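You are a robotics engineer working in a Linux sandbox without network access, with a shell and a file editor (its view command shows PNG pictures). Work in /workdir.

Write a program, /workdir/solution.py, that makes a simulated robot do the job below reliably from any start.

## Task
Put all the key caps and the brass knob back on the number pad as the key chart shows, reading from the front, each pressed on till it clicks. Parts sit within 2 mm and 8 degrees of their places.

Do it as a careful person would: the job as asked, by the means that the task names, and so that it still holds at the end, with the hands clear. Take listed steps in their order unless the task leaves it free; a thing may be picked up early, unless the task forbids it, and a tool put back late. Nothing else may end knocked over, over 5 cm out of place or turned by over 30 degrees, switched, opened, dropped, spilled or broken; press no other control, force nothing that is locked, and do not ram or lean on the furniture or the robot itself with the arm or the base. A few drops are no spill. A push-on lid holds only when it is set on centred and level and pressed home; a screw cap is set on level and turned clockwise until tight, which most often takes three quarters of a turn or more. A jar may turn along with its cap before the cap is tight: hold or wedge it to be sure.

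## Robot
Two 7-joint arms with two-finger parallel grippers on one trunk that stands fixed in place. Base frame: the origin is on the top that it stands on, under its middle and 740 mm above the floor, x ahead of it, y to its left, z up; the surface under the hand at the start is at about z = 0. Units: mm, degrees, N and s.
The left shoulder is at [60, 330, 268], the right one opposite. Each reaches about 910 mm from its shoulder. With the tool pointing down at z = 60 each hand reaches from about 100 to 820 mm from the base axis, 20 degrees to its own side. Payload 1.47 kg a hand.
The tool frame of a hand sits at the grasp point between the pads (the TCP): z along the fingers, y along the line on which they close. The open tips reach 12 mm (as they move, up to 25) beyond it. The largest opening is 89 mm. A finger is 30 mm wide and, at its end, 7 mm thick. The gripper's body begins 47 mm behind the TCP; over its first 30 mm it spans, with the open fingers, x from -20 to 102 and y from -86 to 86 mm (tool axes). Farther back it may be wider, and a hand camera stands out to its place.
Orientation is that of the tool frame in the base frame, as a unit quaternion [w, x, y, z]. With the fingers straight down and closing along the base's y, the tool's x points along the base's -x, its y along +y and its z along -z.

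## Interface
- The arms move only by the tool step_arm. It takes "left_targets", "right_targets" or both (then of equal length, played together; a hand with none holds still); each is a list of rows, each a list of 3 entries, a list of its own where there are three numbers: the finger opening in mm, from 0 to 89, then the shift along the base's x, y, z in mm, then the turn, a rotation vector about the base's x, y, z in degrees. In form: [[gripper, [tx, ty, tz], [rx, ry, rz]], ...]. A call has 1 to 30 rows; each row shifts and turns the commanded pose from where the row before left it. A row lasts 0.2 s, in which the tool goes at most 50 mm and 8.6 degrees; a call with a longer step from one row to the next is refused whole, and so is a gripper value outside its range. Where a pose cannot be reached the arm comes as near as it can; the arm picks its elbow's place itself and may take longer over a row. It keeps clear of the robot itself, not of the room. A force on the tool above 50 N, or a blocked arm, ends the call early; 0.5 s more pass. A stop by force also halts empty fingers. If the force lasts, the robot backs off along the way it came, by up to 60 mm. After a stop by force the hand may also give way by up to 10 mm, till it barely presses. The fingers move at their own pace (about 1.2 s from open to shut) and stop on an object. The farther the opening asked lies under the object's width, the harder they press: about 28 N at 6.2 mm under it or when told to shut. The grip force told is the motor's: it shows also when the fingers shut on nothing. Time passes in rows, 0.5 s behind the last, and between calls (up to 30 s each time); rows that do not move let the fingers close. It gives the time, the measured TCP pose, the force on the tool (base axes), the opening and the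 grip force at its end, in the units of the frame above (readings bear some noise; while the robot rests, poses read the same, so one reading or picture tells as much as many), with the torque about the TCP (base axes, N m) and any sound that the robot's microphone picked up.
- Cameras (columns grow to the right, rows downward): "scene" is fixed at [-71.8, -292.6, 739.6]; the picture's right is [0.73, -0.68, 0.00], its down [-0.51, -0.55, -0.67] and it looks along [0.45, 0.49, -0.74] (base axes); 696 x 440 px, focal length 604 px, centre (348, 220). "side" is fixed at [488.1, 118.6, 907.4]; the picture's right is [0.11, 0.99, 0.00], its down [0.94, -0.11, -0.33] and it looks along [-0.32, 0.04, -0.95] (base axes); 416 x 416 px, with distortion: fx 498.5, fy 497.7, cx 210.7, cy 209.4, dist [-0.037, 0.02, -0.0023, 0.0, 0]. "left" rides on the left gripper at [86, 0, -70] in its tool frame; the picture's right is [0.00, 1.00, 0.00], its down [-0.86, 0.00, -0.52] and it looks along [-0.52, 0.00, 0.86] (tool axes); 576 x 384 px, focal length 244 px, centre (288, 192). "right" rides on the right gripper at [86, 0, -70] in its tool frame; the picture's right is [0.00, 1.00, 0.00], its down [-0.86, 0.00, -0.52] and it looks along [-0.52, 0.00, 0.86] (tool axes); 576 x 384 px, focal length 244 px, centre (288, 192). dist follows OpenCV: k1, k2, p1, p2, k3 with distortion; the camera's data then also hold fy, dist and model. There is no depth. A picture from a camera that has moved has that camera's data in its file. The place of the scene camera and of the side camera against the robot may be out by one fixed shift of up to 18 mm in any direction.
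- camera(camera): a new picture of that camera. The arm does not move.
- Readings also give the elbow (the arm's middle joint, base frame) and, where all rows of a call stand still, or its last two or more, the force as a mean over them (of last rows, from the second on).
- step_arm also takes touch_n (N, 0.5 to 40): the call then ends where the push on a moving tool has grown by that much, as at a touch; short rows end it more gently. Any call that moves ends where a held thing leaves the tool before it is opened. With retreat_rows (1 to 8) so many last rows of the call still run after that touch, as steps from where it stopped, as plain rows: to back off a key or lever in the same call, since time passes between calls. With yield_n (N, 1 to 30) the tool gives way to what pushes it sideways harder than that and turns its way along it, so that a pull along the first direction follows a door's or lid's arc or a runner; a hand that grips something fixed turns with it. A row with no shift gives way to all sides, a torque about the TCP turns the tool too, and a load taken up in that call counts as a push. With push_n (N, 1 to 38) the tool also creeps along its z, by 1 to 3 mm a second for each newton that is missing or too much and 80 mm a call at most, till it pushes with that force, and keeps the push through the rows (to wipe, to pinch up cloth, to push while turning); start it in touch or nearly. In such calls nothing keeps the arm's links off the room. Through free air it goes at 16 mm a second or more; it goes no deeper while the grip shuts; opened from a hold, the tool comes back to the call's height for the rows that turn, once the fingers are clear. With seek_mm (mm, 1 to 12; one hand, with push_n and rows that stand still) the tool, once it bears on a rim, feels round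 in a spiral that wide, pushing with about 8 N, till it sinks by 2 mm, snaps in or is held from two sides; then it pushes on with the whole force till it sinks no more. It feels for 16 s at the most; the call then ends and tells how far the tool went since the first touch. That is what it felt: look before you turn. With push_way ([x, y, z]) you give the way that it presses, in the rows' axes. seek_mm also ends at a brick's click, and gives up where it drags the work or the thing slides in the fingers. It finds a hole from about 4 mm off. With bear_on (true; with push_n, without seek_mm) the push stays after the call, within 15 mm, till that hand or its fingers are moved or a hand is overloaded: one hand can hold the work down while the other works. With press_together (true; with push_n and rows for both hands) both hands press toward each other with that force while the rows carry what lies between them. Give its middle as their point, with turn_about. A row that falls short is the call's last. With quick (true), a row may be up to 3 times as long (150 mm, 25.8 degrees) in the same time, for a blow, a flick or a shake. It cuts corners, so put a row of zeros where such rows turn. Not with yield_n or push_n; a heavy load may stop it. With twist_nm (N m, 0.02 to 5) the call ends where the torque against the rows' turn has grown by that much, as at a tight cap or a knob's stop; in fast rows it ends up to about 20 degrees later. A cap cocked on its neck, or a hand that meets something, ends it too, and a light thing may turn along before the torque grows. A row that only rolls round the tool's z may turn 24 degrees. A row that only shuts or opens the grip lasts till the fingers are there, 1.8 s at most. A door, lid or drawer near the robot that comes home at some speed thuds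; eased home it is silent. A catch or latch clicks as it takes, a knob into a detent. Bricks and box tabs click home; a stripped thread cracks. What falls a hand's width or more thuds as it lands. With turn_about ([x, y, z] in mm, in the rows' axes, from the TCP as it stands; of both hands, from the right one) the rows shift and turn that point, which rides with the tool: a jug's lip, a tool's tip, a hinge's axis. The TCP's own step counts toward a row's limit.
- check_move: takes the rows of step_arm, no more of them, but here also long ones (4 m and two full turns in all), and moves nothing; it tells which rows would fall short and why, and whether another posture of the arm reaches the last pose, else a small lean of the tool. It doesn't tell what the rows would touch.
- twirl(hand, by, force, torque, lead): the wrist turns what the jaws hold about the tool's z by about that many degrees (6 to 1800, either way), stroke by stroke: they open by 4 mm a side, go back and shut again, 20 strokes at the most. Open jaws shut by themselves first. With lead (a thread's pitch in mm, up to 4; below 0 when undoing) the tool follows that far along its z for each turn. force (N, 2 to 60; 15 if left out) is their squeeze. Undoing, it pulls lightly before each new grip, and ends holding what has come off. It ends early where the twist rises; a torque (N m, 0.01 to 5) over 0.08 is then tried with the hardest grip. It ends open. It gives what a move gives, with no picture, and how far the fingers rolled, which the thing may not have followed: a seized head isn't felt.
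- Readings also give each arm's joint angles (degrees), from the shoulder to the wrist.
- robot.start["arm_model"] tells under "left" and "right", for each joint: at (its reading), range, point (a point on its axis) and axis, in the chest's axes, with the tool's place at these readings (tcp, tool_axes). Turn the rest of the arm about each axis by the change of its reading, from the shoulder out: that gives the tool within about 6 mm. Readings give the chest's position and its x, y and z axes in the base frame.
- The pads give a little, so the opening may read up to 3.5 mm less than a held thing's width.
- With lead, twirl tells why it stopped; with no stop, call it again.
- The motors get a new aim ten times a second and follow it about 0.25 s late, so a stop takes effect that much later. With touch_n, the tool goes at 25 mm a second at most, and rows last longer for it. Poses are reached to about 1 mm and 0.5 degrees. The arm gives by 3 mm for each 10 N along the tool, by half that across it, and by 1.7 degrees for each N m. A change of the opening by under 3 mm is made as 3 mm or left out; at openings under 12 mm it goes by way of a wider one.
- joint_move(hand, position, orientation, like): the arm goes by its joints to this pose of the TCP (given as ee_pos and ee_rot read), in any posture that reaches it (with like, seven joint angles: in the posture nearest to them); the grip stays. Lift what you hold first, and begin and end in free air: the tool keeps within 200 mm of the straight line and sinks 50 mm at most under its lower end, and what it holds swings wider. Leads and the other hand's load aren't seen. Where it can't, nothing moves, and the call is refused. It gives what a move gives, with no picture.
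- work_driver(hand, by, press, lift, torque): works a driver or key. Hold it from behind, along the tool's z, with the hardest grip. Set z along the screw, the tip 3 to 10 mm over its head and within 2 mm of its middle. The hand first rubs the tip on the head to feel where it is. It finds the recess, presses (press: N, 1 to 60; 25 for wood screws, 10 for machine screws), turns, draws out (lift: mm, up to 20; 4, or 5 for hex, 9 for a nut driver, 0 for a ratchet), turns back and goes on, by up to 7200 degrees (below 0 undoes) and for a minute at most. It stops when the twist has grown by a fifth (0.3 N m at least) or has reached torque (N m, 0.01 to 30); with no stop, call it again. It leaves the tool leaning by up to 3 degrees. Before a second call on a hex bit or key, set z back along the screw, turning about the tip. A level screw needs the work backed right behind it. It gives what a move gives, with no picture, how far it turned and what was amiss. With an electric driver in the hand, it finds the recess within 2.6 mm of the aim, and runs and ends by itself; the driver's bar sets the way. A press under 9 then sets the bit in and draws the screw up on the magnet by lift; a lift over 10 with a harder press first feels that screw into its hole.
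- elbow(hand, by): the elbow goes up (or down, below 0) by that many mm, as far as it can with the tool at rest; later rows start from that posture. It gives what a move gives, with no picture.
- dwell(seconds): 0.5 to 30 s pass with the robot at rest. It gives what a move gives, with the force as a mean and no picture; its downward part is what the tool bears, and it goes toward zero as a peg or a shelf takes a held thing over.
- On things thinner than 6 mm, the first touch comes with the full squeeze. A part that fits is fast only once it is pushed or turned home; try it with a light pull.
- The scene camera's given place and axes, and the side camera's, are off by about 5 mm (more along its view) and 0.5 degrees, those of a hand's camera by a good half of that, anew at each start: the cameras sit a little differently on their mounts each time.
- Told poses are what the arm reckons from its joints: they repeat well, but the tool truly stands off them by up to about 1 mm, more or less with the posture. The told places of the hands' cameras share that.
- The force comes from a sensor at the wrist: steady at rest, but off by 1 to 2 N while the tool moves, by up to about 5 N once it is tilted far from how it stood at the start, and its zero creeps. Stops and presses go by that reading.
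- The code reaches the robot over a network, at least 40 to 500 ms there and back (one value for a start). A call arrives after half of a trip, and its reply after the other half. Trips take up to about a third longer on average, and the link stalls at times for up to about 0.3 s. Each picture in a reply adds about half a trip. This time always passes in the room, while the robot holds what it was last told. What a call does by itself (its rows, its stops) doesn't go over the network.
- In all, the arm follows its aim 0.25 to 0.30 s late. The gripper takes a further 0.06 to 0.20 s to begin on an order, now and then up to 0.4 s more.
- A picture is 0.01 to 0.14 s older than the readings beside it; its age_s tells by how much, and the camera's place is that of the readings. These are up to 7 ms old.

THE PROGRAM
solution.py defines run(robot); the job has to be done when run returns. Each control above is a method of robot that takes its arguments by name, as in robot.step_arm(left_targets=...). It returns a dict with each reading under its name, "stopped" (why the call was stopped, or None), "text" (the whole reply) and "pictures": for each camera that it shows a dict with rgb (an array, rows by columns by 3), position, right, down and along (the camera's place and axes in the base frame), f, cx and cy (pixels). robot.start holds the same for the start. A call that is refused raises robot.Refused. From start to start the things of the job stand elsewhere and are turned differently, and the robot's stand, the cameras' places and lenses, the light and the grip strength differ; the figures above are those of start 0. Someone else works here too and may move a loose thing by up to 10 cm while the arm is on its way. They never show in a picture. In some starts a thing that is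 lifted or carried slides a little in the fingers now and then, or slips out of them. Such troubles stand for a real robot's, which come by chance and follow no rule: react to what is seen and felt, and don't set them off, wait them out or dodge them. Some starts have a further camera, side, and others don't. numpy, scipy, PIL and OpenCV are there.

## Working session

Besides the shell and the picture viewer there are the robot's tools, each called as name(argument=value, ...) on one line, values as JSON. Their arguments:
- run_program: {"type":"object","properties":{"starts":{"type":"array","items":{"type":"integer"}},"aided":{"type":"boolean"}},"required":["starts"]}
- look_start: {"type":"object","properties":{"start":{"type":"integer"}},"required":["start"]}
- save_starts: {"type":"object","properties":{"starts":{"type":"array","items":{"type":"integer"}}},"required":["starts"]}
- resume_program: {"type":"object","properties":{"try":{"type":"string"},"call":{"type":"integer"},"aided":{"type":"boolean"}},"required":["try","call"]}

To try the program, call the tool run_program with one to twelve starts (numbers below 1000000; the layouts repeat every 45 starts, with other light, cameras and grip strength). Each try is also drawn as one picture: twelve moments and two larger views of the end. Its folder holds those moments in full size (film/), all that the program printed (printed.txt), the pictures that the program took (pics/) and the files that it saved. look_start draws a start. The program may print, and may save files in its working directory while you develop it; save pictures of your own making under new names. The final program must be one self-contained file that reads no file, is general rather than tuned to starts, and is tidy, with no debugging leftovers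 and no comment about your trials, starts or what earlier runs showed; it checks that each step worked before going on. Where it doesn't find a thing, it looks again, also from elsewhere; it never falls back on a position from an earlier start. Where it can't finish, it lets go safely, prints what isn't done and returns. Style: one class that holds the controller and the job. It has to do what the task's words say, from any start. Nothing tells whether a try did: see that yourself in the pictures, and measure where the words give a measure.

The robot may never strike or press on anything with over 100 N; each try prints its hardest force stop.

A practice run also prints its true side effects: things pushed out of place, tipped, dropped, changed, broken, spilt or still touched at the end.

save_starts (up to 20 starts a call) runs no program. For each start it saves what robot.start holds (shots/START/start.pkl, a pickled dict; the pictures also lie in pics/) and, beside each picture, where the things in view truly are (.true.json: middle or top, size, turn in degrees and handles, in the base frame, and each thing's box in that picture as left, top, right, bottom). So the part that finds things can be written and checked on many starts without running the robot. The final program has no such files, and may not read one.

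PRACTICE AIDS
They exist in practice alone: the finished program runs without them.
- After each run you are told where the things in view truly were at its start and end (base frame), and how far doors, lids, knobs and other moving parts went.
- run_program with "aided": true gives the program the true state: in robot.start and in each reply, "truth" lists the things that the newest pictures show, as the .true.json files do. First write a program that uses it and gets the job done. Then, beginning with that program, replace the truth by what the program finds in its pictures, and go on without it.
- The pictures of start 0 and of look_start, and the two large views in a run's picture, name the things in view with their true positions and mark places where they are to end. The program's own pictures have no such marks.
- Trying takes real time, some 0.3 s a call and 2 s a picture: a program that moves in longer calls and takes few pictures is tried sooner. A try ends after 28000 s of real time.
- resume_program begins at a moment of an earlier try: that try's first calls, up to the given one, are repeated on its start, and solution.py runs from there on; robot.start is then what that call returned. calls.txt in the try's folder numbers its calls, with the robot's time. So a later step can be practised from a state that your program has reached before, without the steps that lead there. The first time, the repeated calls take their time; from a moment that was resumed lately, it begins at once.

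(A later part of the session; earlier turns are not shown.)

```bash
cd /workdir; sed -n 218,524p dev/job.py
```

```text
class NumberPadJob:
    def __init__(self, robot):
        self.robot = robot
        self.state = robot.start
        self.aim, self.aim_rot = self.position, self.rotation
        self.opening = self.state["left_opening"]
        self.clicks = 0
        self.mount = np.zeros(6)
        self.overview = robot.start["pictures"]["left"]
        self.ahead = 0.0
        self.walls = []
        self.mats = []
        self.pad = None
        self.tint = np.ones(3, np.float32)
        self.patterns = {}
        self.loose = {}
        self.fallen = {}
        self.seated = set()
        self.last_seen = {}
        self.tried = Counter()
        self.random = np.random.default_rng(0)
        self.read_legends()
        self.read_arm_model()

    # ---------------------------------------------------------------- readings

    @property
    def position(self):
        return np.array(self.state["left_ee_pos"])

    @property
    def rotation(self):
        return Rotation.from_quat(np.roll(self.state["left_ee_rot"], -1)).as_matrix()

    @property
    def joints(self):
        return np.array(self.state["left_joint angles"])

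    # ---------------------------------------------------------------- arm model and planning

    def read_arm_model(self):
        model = self.state["arm_model"]["left"]
        chest, origin = np.array(self.state["chest axes"]), np.array(self.state["chest position"])
        self.limits = np.array(model["range"])
        self.pivots = model["point"] @ chest + origin
        self.axes = model["axis"] @ chest
        self.axes /= np.linalg.norm(self.axes, axis=1, keepdims=True)
        self.tcp = model["tcp"] @ chest + origin
        self.tool = Rotation.from_matrix((model["tool_axes"] @ chest).T).as_matrix()
        stretched = self.forward(-np.array([model["at"]]))
        self.tcp, self.tool, self.pivots, self.axes = (part[0] for part in stretched[:4])
        balls = [(6, radius, *(self.tcp + self.tool @ (x, side * y, z)))
                 for radius, (x, y, z) in HAND_OUTLINE for side in (-1, 1)]
        for link, radius, line in ARM_OUTLINE:
            for a, b in zip(line, line[1:]):
                count = 2 + int(np.linalg.norm(np.subtract(a, b)) // 40)
                balls += [(link, radius, *(self.pivots[0] + point)) for point in np.linspace(a, b, count)]
        balls = np.unique(np.round(balls), axis=0)
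        self.ball_link, self.ball_radius, self.ball_centre = balls[:, 0].astype(int), balls[:, 1], balls[:, 2:]

    def forward(self, postures):
        """For each posture: TCP, tool axes, and each joint's pivot, axis, link turn and link shift."""
        rot, shift = np.tile(np.eye(3), (len(postures), 1, 1)), np.zeros((len(postures), 3))
        links = []
        for pivot, axis, angle in zip(self.pivots, self.axes, np.radians(postures).T[:, :, None, None]):
            cross = np.cross(np.eye(3), axis)
            moved = rot @ pivot + shift
            rot = rot @ (np.eye(3) + np.sin(angle) * cross + (1 - np.cos(angle)) * (cross @ cross))
            shift = moved - rot @ pivot
            links.append((moved, rot @ axis, rot, shift))
        return (rot @ self.tcp + shift, rot @ self.tool, *(np.stack(part, 1) for part in zip(*links)))

    def inverse(self, position, rotation, postures, keep_wrist):
        """Draws the postures to a tool pose; also tells which of them got there."""
        postures = np.array(postures, float)
        for _ in range(25 if keep_wrist else 12):
            tcp, tool, pivots, axes, _, _ = self.forward(postures)
            miss = np.c_[(position - tcp) / 300, Rotation.from_matrix(rotation @ tool.transpose(0, 2, 1)).as_rotvec()]
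            jacobian = np.concatenate([np.cross(axes, tcp[:, None] - pivots) / 300, axes], 2)
            if keep_wrist:
                jacobian[:, 4] = 0
            normal = jacobian.transpose(0, 2, 1) @ jacobian + 1e-4 * np.eye(6)
            step = (jacobian @ np.linalg.solve(normal, miss[..., None]))[..., 0]
            postures += np.degrees(step / np.maximum(1, np.abs(step).max(1, keepdims=True) / 0.4))
        return postures, np.abs(miss).max(1) < 2e-3

    def postures_for(self, position, rotation):
        """The arm's postures for a tool pose, all round the roll of the forearm."""
        away = position - self.pivots[0]
        bearing = -np.degrees(np.arctan2(away[1], away[0]))
        seeds = np.array([[bearing - twist, 10, twist, 140, roll, bend, 0]
                          for roll in range(-160, 161, 10) for bend in (-35, 35) for twist in (-50, 50)], float)
        offset = rotation @ self.forward(seeds)[1].transpose(0, 2, 1)
        seeds[:, 6] = np.degrees(np.arctan2(offset[:, 1, 0], offset[:, 0, 0]))
        postures, reached = self.inverse(position, rotation, seeds, keep_wrist=True)
        postures = postures[reached]
        postures = np.vstack([postures, postures * [1, -1, 1, 1, 1, 1, 1] + [180, 0, 180, 0, 0, 0, 0]])
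        postures[:, ::2] = wrap(postures[:, ::2])
        return postures[np.unique(np.round(postures / 3), axis=0, return_index=True)[1]]

    def clearances(self, postures):
        """For each posture: mm to the room, mm to the robot, degrees to a joint's end, lowest height."""
        _, _, _, _, rots, shifts = self.forward(postures)
        link, radius = self.ball_link, self.ball_radius
        balls = np.einsum("nbij,bj->nbi", rots[:, link], self.ball_centre) + shifts[:, link]
        outer, inner, far = link > 1, link <= 1, link >= 5
        room = np.min([(offset - balls @ normal - radius)[:, outer].min(1) for normal, offset in self.walls], 0)
        gaps = np.linalg.norm(balls[:, inner, None] - balls[:, None, far], axis=3) - radius[inner, None] - radius[far]
        mast = (np.linalg.norm(balls[..., :2], axis=2) - radius).min(1) - 40
        ends = np.minimum(postures - self.limits[:, 0], self.limits[:, 1] - postures).min(1)
        return room, np.minimum(gaps.min((1, 2)) - 20, mast), ends, (balls[..., 2] - radius)[:, outer].min(1)

    def strain(self, postures, slack):
        """How cramped each posture is, with so many mm more kept from the room; infinite where it is not safe."""
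        room, body, ends, _ = self.clearances(postures)
        room = room - slack
        elbow = self.forward(postures)[2][:, 3, 2]
        lack = np.maximum(0, [1 - room / 40, 1 - body / 25, 1 - ends / 30, 1 - np.abs(postures[:, 1]) / 12,
                              (520 - elbow) / 200])
        return np.where((room > 6) & (body > 4) & (ends > 10), [4, 1, 2, 0.3, 0.6] @ lack ** 2, np.inf)

    def plan(self, rotation, *stops, slack=0.0, after=None):
        """The best posture at the first stop from which the tool can slide to the others, and its cost."""
        first = postures = self.postures_for(stops[0], rotation)
        if not len(first):
            return np.inf, None
        cost = self.strain(first, slack)
        for stop in stops[1:]:
            postures, reached = self.inverse(stop, rotation, postures, keep_wrist=False)
            cost = np.where(reached, np.maximum(cost, self.strain(postures, slack)), np.inf)
        cost += np.abs(first - (self.joints if after is None else after)) @ [1, 1, 1, 1, 1.5, 1.5, 0.3] / 1000
        return cost.min(), first[cost.argmin()] if np.isfinite(cost.min()) else None

    def way_length(self, *postures):
        """How far the TCP travels in straight joint moves through the postures."""
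        way = np.vstack([np.linspace(a, b, 16) for a, b in zip(postures, postures[1:])])
        return np.linalg.norm(np.diff(self.forward(way)[0], axis=0), axis=1).sum()

    def route(self, goal, berth, slope):
        """Postures that lead to the goal in straight joint moves, clear of the room and so many mm off the robot.

        From an end that is more cramped than that, the way has to open up by slope for each degree moved.
        """
        start, random = self.joints, self.random
        ends = np.array([start, goal])
        at_ends = np.transpose(self.clearances(ends)) - [3, 3, 3, 1]

        def is_clear(a, b):
            way = np.linspace(a, b, 3 + int(np.abs(a - b).max() / 4))
            moved = np.abs(way[:, None] - ends)[..., :6].max(2, keepdims=True)
            least = np.minimum([20, berth, 8, TRAVEL_FLOOR], (at_ends + slope * moved).min(1))
            tilt = self.forward(way)[1][:, 2, 2].max()
            return tilt < -0.3 and (np.transpose(self.clearances(way)) > least).all()

        def shortened(way):
            for index in random.integers(1, len(way) - 1, 250):
                before, after, via = way[index - 1], way[index + 1], way[index] + random.normal(0, 8, 7)
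                shorter = self.way_length(before, via, after) < self.way_length(before, way[index], after)
                if shorter and is_clear(before, via) and is_clear(via, after):
                    way[index] = via
            return way

        if is_clear(start, goal):
            return [goal]
        trees = [[[start]], [[goal]]]
        for spread in np.repeat([10, 20, 30, 45, 60], 12):
            vias = start + random.random((40, 1)) * (goal - start) + random.normal(0, spread, (40, 7))
            vias = vias[(np.array(self.clearances(vias)).T > [30, berth + 8, 15, 90]).all(1)]
            for via in vias[:12]:
                branches = (tree[:1] + tree[:0:-1][:3] for tree in trees)
                ways = [next((way for way in ways if is_clear(way[-1], via)), None) for ways in branches]
                if ways[0] and ways[1]:
                    return shortened(ways[0] + [via] + ways[1][::-1])[1:]
                for tree, way in zip(trees, ways):
                    if way:
                        tree.append(way + [via])
        return []

    # ---------------------------------------------------------------- motion

    def slide(self, position=None, rotation=None, opening=None, step=30.0, rest=0, **options):
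        """Moves the tool straight. Tells whether it was stopped on the way."""
        position = self.aim if position is None else np.array(position, float)
        rotation = self.aim_rot if rotation is None else rotation
        self.opening = self.opening if opening is None else float(opening)
        shift = position - self.aim
        swing = Rotation.from_matrix(rotation @ self.aim_rot.T).as_rotvec(degrees=True)
        count = int(np.clip(np.ceil(max(np.linalg.norm(shift) / step, np.linalg.norm(swing) / 6)), 1, 30 - rest))
        rows = [[self.opening, (shift / count).tolist(), (swing / count).tolist()]] * count
        rows += [[self.opening, [0, 0, 0], [0, 0, 0]]] * rest
        self.state = self.robot.step_arm(left_targets=rows, **options)
        self.clicks += "snap" in self.state["text"]
        short = np.linalg.norm(position - self.position) > 5 + np.linalg.norm(self.state["left_wrist_force"]) / 2
        if "out of reach" in self.state["text"] or short and not self.state["stopped"]:
            self.aim, self.aim_rot = self.position, self.rotation
            raise Setback("a pose was out of reach")
        if not self.state["stopped"]:
            self.aim, self.aim_rot = position, rotation
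        elif "as much as was asked" in self.state["text"]:
            done = (self.position - self.aim) @ shift / max(shift @ shift, 1e-6)
            self.aim = self.aim + done * shift
            self.aim_rot = Rotation.from_rotvec(np.clip(done, 0, 1) * swing, degrees=True).as_matrix() @ self.aim_rot
        else:
            self.aim, self.aim_rot = self.position, self.rotation
            raise Setback(self.state["stopped"])
        return bool(self.state["stopped"])

    def approach(self, position, rotation=None, step=30.0):
        """Moves through what should be free air, ready to stop at a touch."""
        if self.slide(position, rotation, step=step, touch_n=5):
            raise Setback("something stands in the way")

    def feel_down(self, reach, force=1.5):
        """Lowers the tool till it bears lightly on something. Gives its height there."""
        if not self.slide(self.aim - reach * UP, step=0.6, touch_n=force):
            raise Setback("nothing was felt below the fingers")
        return self.position[2]

    def sink_to(self, height):
        """Lowers the tool till it reads near the height; the joints move in jumps of a millimetre."""
        for _ in range(4):
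            miss = height - self.position[2]
            if abs(miss) < 0.62:
                break
            self.approach(self.aim + miss * UP, step=1.0)

    def swing_to(self, posture, position=None, rotation=None):
        """Moves by the joints, in shorter stages where a long one is refused. Tells whether the arm went there."""
        if position is None:
            position, rotation = (part[0] for part in self.forward(posture[None])[:2])
        quaternion = np.roll(Rotation.from_matrix(rotation).as_quat(), 1)
        try:
            self.state = self.robot.joint_move(hand="left", position=position.tolist(),
                                               orientation=quaternion.tolist(), like=posture.tolist())
        except self.robot.Refused:
            long = np.abs(posture - self.joints).max() > 14
            return long and self.swing_to((posture + self.joints) / 2) and self.swing_to(posture, position, rotation)
        self.aim, self.aim_rot = position, rotation
        if self.state["stopped"]:
            self.aim, self.aim_rot = self.position, self.rotation
            raise Setback(self.state["stopped"])
        return True

    def rise(self, height=TRAVEL_Z):
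        if self.position[2] < height - 8:
            self.slide(np.r_[self.aim[:2], height])

    def try_travel(self, position, rotation, posture):
        """Goes through free air to a tool pose in the given posture. Tells whether there was a way."""
        self.rise()
        for berth, slope in [(22, 0.2), (36, 0.4), (12, 0)] if posture is not None else []:
            stages, longest = [self.joints], STAGE_LADEN if self.holds_something() else STAGE
            for via in self.route(posture, berth, slope):
                stages.extend(np.linspace(stages[-1], via, 2 + int(self.way_length(stages[-1], via) // longest))[1:])
            if len(stages) > 1 and all(map(self.swing_to, stages[1:-1])) and self.swing_to(posture, position, rotation):
                return True
        return False

    def travel(self, position, rotation, posture):
        if not self.try_travel(position, rotation, posture):
            raise Setback("there is no clear way for the arm")

    def park_right_arm(self):
        here = np.array(self.state["right_ee_pos"])
        lift = np.array([0, 0, max(0.0, 340 - here[2])])
        across = np.r_[np.array([340, -340]) - here[:2], 0]
        opening = self.state["right_opening"]
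        rows = [[opening, (lift / 3).tolist(), [0, 0, 0]]] * 3 + [[opening, (across / 15).tolist(), [0, 0, 0]]] * 15
        self.state = self.robot.step_arm(right_targets=rows)
        self.walls.append((np.array([0.0, -1.0, 0.0]), -self.state["right_ee_pos"][1] - 90))

    # ---------------------------------------------------------------- pictures

    def view_of(self, picture, mount):
        """A picture with its camera, shifted and turned on its mount."""
        axes = np.array([picture["right"], picture["down"], picture["along"]])
        rgb = picture["rgb"] / self.tint
        return {"rgb": rgb, "grey": rgb.mean(2), "f": picture["f"],
                "centre": np.array([picture["cx"], picture["cy"]]),
                "position": picture["position"] + mount[:3] @ axes,
                "axes": Rotation.from_rotvec(mount[3:], degrees=True).as_matrix() @ axes}

    def snapshot(self):
        self.state = {**self.state, **self.robot.camera(camera="left")}
        self.clicks += "snap" in self.state["text"]
        return self.state["pictures"]["left"]

    def look(self):
        return self.view_of(self.snapshot(), self.mount)

    def face(self, spot, yaws=range(0, 360, 45), beyond=28):
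        """Brings the empty hand's camera over a spot on the desk. Tells whether there was room for that."""
        for height in (TRAVEL_Z, 150.0, 210.0):
            options = []
            for yaw in yaws:
                position = np.r_[spot + beyond * heading(yaw), height]
                cost, posture = self.plan(facing(yaw), position)
                options.append((cost, position, facing(yaw), posture))
            for cost, *pose in sorted(options, key=lambda option: option[0])[:2]:
                if cost < 3 and self.try_travel(*pose):
                    if self.opening:
                        self.slide(opening=0, rest=2)
                    return True
        return False

    # ---------------------------------------------------------------- the room
```

```bash
cd /workdir; sed -n 668,906p dev/job.py
```

```text
    def looks_like(self, view, name, centre, yaw):
        patch = top_view(view, view["rgb"], centre, yaw, np.subtract(TOPS[name], 3), 1)
        return has_colour(np.median(patch, (0, 1), keepdims=True), name).all()

    def legend_guesses(self, view, centre, size):
        """Rough places and turns of whatever resembles a legend in a square around centre."""
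        scale, guesses = 1.5, []
        rgb = cv2.GaussianBlur(view["rgb"], (0, 0), 0.6)
        for yaw in range(0, 90, 10):
            plan = top_view(view, rgb, centre, yaw, (size, size), scale)
            colours, plan = cv2.blur(plan, (15, 15)), plan.mean(2)
            for name in set(CHART) - {"enter"}:
                likely = has_colour(colours, name)
                for quarter in range(4):
                    pattern = np.rot90(self.pattern(name, scale, 0.7, 1.2 if name == "dot" else 0), quarter)
                    scores, (top, left) = correlate(plan, pattern), np.array(pattern.shape) // 2
                    scores *= likely[top:top + scores.shape[0], left:left + scores.shape[1]]
                    _, score, _, corner = cv2.minMaxLoc(scores)
                    right, down = (corner + np.array(pattern.shape[::-1]) / 2 - len(plan) / 2) / scale
                    place = centre + np.r_[right * heading(yaw) - down * heading(yaw + 90), 0]
                    guesses.append((score, name, place, yaw + 90 * quarter))
        kept = []
        for score, name, place, yaw in sorted(guesses, key=lambda guess: -guess[0]):
            near = [guess for guess in kept if np.linalg.norm(guess[1] - place) < 6]
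            known = any(other == name and abs(wrap(yaw - angle)) < 25 for other, _, angle in near)
            if score > 0.55 and len(near) < 6 and not known:
                kept.append((name, place, yaw))
        return kept

    def blobs(self, view, name, centre, size):
        """Middles and long axes of the things of a part's colour and about its size in a square around centre."""
        plan = top_view(view, cv2.GaussianBlur(view["rgb"], (0, 0), 0.7), centre, 0, (size, size), 2)
        mask = has_colour(plan, name).astype(np.uint8)
        blobs = []
        for contour in cv2.findContours(cv2.morphologyEx(mask, cv2.MORPH_OPEN, np.ones((7, 7))),
                                        cv2.RETR_EXTERNAL, cv2.CHAIN_APPROX_SIMPLE)[0]:
            moments = cv2.moments(contour)
            if 0.45 < moments["m00"] / 4 / np.prod(TOPS[name]) < 3:
                right, down = (np.array([moments["m10"], moments["m01"]]) / moments["m00"] + 0.5 - len(mask) / 2) / 2
                axis = -np.degrees(np.arctan2(2 * moments["mu11"], moments["mu20"] - moments["mu02"])) / 2
                blobs.append((centre + (right, -down, 0), axis))
        return blobs

    def parts_in(self, view, spot, size):
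        """The upright parts in a square around a spot on the desk, by name: likeness, middle of the top, yaw."""
        centre, fits = np.r_[spot, CAP_TOP], []
        for name, place, yaw in self.legend_guesses(view, centre, size):
            fits.append((*self.fit_cap(view, name, place, yaw), name))
        for (place, axis), side in product(self.blobs(view, "enter", centre - 6.3 * UP, size), (-90, 90)):
            fits.append((*self.fit_cap(view, "enter", place + 6.3 * UP, axis + side, 2.8, 15), "enter"))
        for place, _ in self.blobs(view, KNOB, np.r_[spot, KNOB_TOP], size):
            fits.append((*self.fit_knob(view, place, 7), KNOB))
        parts = {}
        for score, place, yaw, name in sorted(fits, key=lambda fit: -fit[0]):
            clear = score > LIKENESS[name] and in_sight(view, place, 22)
            taken = name in parts or any(np.linalg.norm(place - other) < 14 for _, other, _ in parts.values())
            if clear and not taken and self.looks_like(view, name, place, yaw):
                parts[name] = score, place, yaw
        return parts

    # ---------------------------------------------------------------- parts that have fallen

    def solid(self, name):
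        """A part's shape about its middle, with its legend and its socket as shades."""
        height = self.height_of(name)
        if name == KNOB:
            ring, levels = heading(np.arange(0, 360, 22.5)).T / 2, [(20.2, 0), (20.2, height - 1.5), (17.5, height)]
        else:
            ring, foot = np.array([(1, 1), (-1, 1), (-1, -1), (1, -1)]) / 2, np.add(TOPS[name], SKIRT)
            levels = [(foot, 0), (foot, 5.5), (TOPS[name], height)]
        corners = np.vstack([np.c_[ring * size, np.full(len(ring), level - height / 2)] for size, level in levels])
        hull = ConvexHull(corners)
        planes, face_of = np.unique(hull.equations.round(3) + 0.0, axis=0, return_inverse=True)
        face_of = face_of.ravel()
        pairs = np.array([(a, b) for a, near in enumerate(hull.neighbors) for b in near if face_of[a] < face_of[b]])
        edges = corners[[np.intersect1d(*hull.simplices[pair]) for pair in pairs]]
        points = []
        for axis, pitch in enumerate((3, 3, 1.7)):
            spans = [np.linspace(1.8 - half, half - 1.8, round(2 * half / pitch) - 1) for half in corners.max(0)]
            spans[axis] = corners[:, axis].max() * np.array([-1, 1])
            points.extend(np.stack(np.meshgrid(*spans), -1).reshape(-1, 3))
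        beyond = points @ planes[:, :3].T / -planes[:, 3]
        points, faces = points / beyond.max(1, keepdims=True), beyond.argmax(1)
        top, under = planes[faces, 2] > 0.99, planes[faces, 2] < -0.99
        shades = np.ones(len(points))
        shades[under] = np.interp(np.linalg.norm(points[under, :2], 2 if name == KNOB else 6, 1), (1.5, 3.6), (0.4, 1))
        if name != KNOB:
            legend = self.pattern(name, 4, 0.7, 1)
            shades[top] = legend[tuple(np.int32(np.divide(legend.shape, 2) + points[top, 1::-1] * (-4, 4)).T)]
        return Solid(corners, planes[:, :3], edges, face_of[pairs], points, faces, shades, 0.5 if name == KNOB else 1.0)

    def with_cues(self, view, name):
        """Adds to a view its edges as doubled directions, soft and sharp, and where its colour is not the part's.

        Where a bare stem is hidden by the part's colour, that speaks for the part.
        """
        rgb = cv2.GaussianBlur(view["rgb"], (0, 0), 0.7)
        image = np.log(rgb + 10) / 8
        edges = np.sum((cv2.Sobel(image, -1, 1, 0) + 1j * cv2.Sobel(image, -1, 0, 1)) ** 2, 2)
        edges /= cv2.dilate(np.abs(edges), np.ones((5, 5))) + 0.03 ** 2
        edges = np.dstack([edges.real, edges.imag])
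        foreign = ~has_colour(rgb, name)
        if name in DARK_CAPS:
            foreign |= cv2.medianBlur(np.uint8(view["grey"].clip(0, 255)), 9) > 1.2 * np.percentile(view["grey"], 70)
        elif name != "enter":
            foreign &= (rgb * self.tint).max(2) < 245
        foreign = np.float32(foreign)
        for key in set(CHART) - self.seated:
            column, row = np.int32(project(view, self.on_pad(SEATS[key], STEM_TOP - 1))).tolist()
            if not cv2.getRectSubPix(foreign, (7, 7), (column, row)).any():
                cv2.circle(foreign, (column, row), 7, -1.0, cv2.FILLED)
        return dict(view, edges=(2 * cv2.GaussianBlur(edges, (0, 0), 1.8), edges), foreign=foreign)

    def solid_likeness(self, view, solid, centres, turns, sharp):
        """How well the picture agrees with the solid in each pose, by its edges, its colour and its markings."""
        lens = np.r_[np.c_[view["f"] * np.eye(2), view["centre"] - 0.5], [UP]] @ view["axes"]
        cameras = np.float32(np.dstack([lens @ turns, (centres - view["position"]) @ lens.T])).transpose(1, 0, 2)

        def pixels(points):
            seen = cameras @ np.float32(np.c_[points, np.ones(len(points))].T)
            return seen[:2] / seen[2]

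        def read(image, places):
            return cv2.remap(image, *places, cv2.INTER_LINEAR, borderMode=cv2.BORDER_REPLICATE)

        eye = np.einsum("ni,nij->nj", view["position"] - centres, turns)
        aspect = np.float32(eye / np.linalg.norm(eye, axis=1, keepdims=True) @ solid.normals.T - 0.05)
        starts = pixels(solid.edges[:, 0])
        across, down = runs = pixels(solid.edges[:, 1]) - starts
        lengths = np.hypot(across, down) + 1e-3
        edges = np.mean([read(view["edges"][sharp], starts + part * runs) for part in (0.12, 0.37, 0.63, 0.88)], 0)
        support = (edges[..., 0] * (down ** 2 - across ** 2) - edges[..., 1] * 2 * across * down) / lengths ** 2
        shown = (aspect[:, solid.sides] > 0).sum(2)
        creases = (shown == 2) & (np.prod(solid.normals[solid.sides], 1).sum(1) < 0.5)
        outline = np.average(support, 1, lengths * ((shown == 1) + 0.5 * creases))
        gaps = np.average(np.maximum(0, 0.25 - support), 1, lengths * (shown == 1))

        points, faces, shades = (part[::1 if sharp else 5] for part in (solid.points, solid.faces, solid.shades))
        shares = np.float32(faces[:, None] == np.arange(len(solid.normals)))
        shares /= np.maximum(shares.sum(0), 1)
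        places = pixels(points)
        grey = read(view["grey"], places) + 15
        grey, shades = grey / (grey @ shares)[:, faces], shades / (shades @ shares)[faces]
        faults = read(view["foreign"], places) + solid.matte * (1.5 * np.abs(grey - shades) - 0.75 * np.abs(shades - 1))
        weights = np.maximum(aspect, 0) * np.maximum(turns[:, 2] @ solid.normals.T, 0.3)
        return outline - 1.5 * gaps - np.average(faults, 1, weights[:, faces])

    def fit_solid(self, views, name, spot, reach):
        """The pose of a part around a spot that agrees best with several views: likeness, middle, axes."""
        solid, views, random = self.solid(name), [self.with_cues(view, name) for view in views], self.random
        half = solid.corners.max(0)
        probes = np.vstack([np.zeros(3), solid.corners, np.diag(half), -np.diag(half)])
        flips = CUBE_TURNS[np.abs(np.abs(CUBE_TURNS @ half) - half).max(1) < 1]
        span = reach + 20
        grid = spot + np.mgrid[-span:span:2, -span:span:2].reshape(2, -1).T
        floor = cv2.erode(self.relief(grid, name).reshape(span, span), np.ones((2, 2)))

        def likeness(centres, turns, sharp):
            total, count = np.zeros((2, len(centres)))
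            for view in views:
                seen = np.nonzero(in_sight(view, centres, 26))[0]
                for batch in np.split(seen, range(4000, len(seen), 4000)) if len(seen) else []:
                    total[batch] += self.solid_likeness(view, solid, centres[batch], turns[batch], sharp)
                count[seen] += 1
            points = centres[:, None] + probes @ turns.transpose(0, 2, 1)
            under = floor[tuple(np.int32((points[..., :2] - grid[0] + 1) // 2).clip(0, span - 1).T)].T
            sunk = np.maximum(0, under - points[..., 2] - 0.5)
            possible = (count > 1) & (sunk[:, 0] < 2) & (np.abs(centres[:, :2] - spot).max(1) < reach)
            return np.where(possible, total / (count + 0.15) - 0.1 * sunk.mean(1), -np.inf)

        cells = np.vstack([np.c_[grid, floor.ravel() + height] for height in (6, 8, 10, 12, 18)])
        cells = cells[np.abs(cells[:, :2] - spot).max(1) < reach]
        votes, doubts = np.zeros((2, len(cells)))
        for view in views:
            seen = in_sight(view, cells, 26)
            column, row = np.int32(project(view, cells[seen])).T
            votes[seen] += 1
            doubts[seen] += cv2.blur(view["foreign"], (13, 13))[row, column]
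        cells = np.repeat(cells, (votes > 1) * ((doubts < 0.17 * votes) + 6 * (doubts < -0.1 * votes)), 0)
        if not len(cells):
            return -np.inf, None, None
        count = min(80000, 40 * len(cells))
        centres = random.choice(cells, count)
        angles = random.normal(0, (100, 0.4, 0.4), (count, 3))
        angles[count // 3:, 1:] = 0
        turns = Rotation.from_euler("ZYX", angles).as_matrix() @ random.choice(CUBE_TURNS, count)
        scores = likeness(centres, turns, False)
        for kept, spread in zip((600, 300, 150, 80, 40, 30, 20, 12, 8, 8, 8), np.geomspace(1.5, 0.2, 11)):
            ranks = np.argsort(-scores)
            kinds = np.c_[centres[ranks, :2] // 5, np.round(turns[ranks, :, 2])]
            best = ranks[np.sort(np.unique(kinds, axis=0, return_index=True)[1])][:kept]
            spreads = np.tile(np.linspace(0, 1.3 * spread, max(12, 2000 // kept)), len(best))
            parents = np.repeat(best, len(spreads) // len(best))
            shifts, swings = random.normal(0, 1, (2, len(parents), 3)) * spreads[:, None]
            centres, turns = centres[parents] + shifts, Rotation.from_rotvec(swings / 10).as_matrix() @ turns[parents]
            flipped = (random.random(len(parents)) < 0.25) & (spreads > 0)
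            turns[flipped] = turns[flipped] @ random.choice(flips, flipped.sum())
            scores = likeness(centres, turns, kept < 100)
        return scores.max(), centres[scores.argmax()], turns[scores.argmax()]

    def relief(self, spots, besides):
        """How high the known things, but for one part, stand at spots on the desk."""
        blocks = [(self.on_pad((x, y), top), self.pad[3], half) for x, y, *half, top in PAD_BLOCKS]
        shapes = [np.c_[mat, np.full(len(mat), MAT_TOP)] for mat in self.mats]
        for corners in shapes + [corners for name, corners in self.fallen.items() if name != besides]:
            middle, size, yaw = cv2.minAreaRect(np.float32(corners[:, :2]))
            blocks.append((np.r_[middle, corners[:, 2].max()], yaw, np.divide(size, 2)))
        tops = {name: (place, yaw) for name, (_, place, yaw) in self.loose.items() if name != besides}
        tops.update({name: (self.on_pad(self.seat_of(name), SEATED_TOP), self.pad[3] - 90) for name in self.seated})
        blocks += [(place, yaw, np.add(TOPS[name], 2) / 2) for name, (place, yaw) in tops.items()]
        return np.max([top[2] * (np.abs((spots - top[:2]) @ turn("z", yaw)[:2, :2]) < half).all(-1)
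                       for top, yaw, half in blocks], 0)

    # ---------------------------------------------------------------- the pad

    def red_spots(self, view):
        """Pixel centres of the switches' red stems."""
        red, green, blue = cv2.split(cv2.GaussianBlur(view["rgb"], (0, 0), 0.6))
        redness = red - np.maximum(green, blue)
        mask = (redness > 12) & (green < 0.62 * red) & (green - blue < 0.3 * redness)
        count, labels, boxes, _ = cv2.connectedComponentsWithStats(mask.astype(np.uint8))
        spots = []
        for label, (x, y, width, height, area) in enumerate(boxes):
            if 5 < area < 500 and x > 2 and y > 2:
                patch = redness[y - 2:y + height + 2, x - 2:x + width + 2]
                weights = np.clip((patch / np.percentile(redness[labels == label], 90) - 0.25) / 0.3, 0, 1)
                moments = cv2.moments(weights)
                spots.append(np.array([moments["m10"], moments["m01"]]) / moments["m00"] + (x - 1.5, y - 1.5))
        return np.reshape(spots, (-1, 2))

    def on_pad(self, places, height, pad=None):
        """Room coordinates of places on the pad, which is given as x, y, rise and yaw."""
        pad = self.pad if pad is None else pad
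        places = np.array(places, float)
        points = np.concatenate([places, np.broadcast_to(height, places.shape[:-1])[..., None]], -1)
        return points @ turn("z", pad[3]).T + pad[:3]

    def is_over_pad(self, point):
        return (np.abs((point - self.pad[:3]) @ turn("z", self.pad[3]))[:2] < (80, 55)).all()
```

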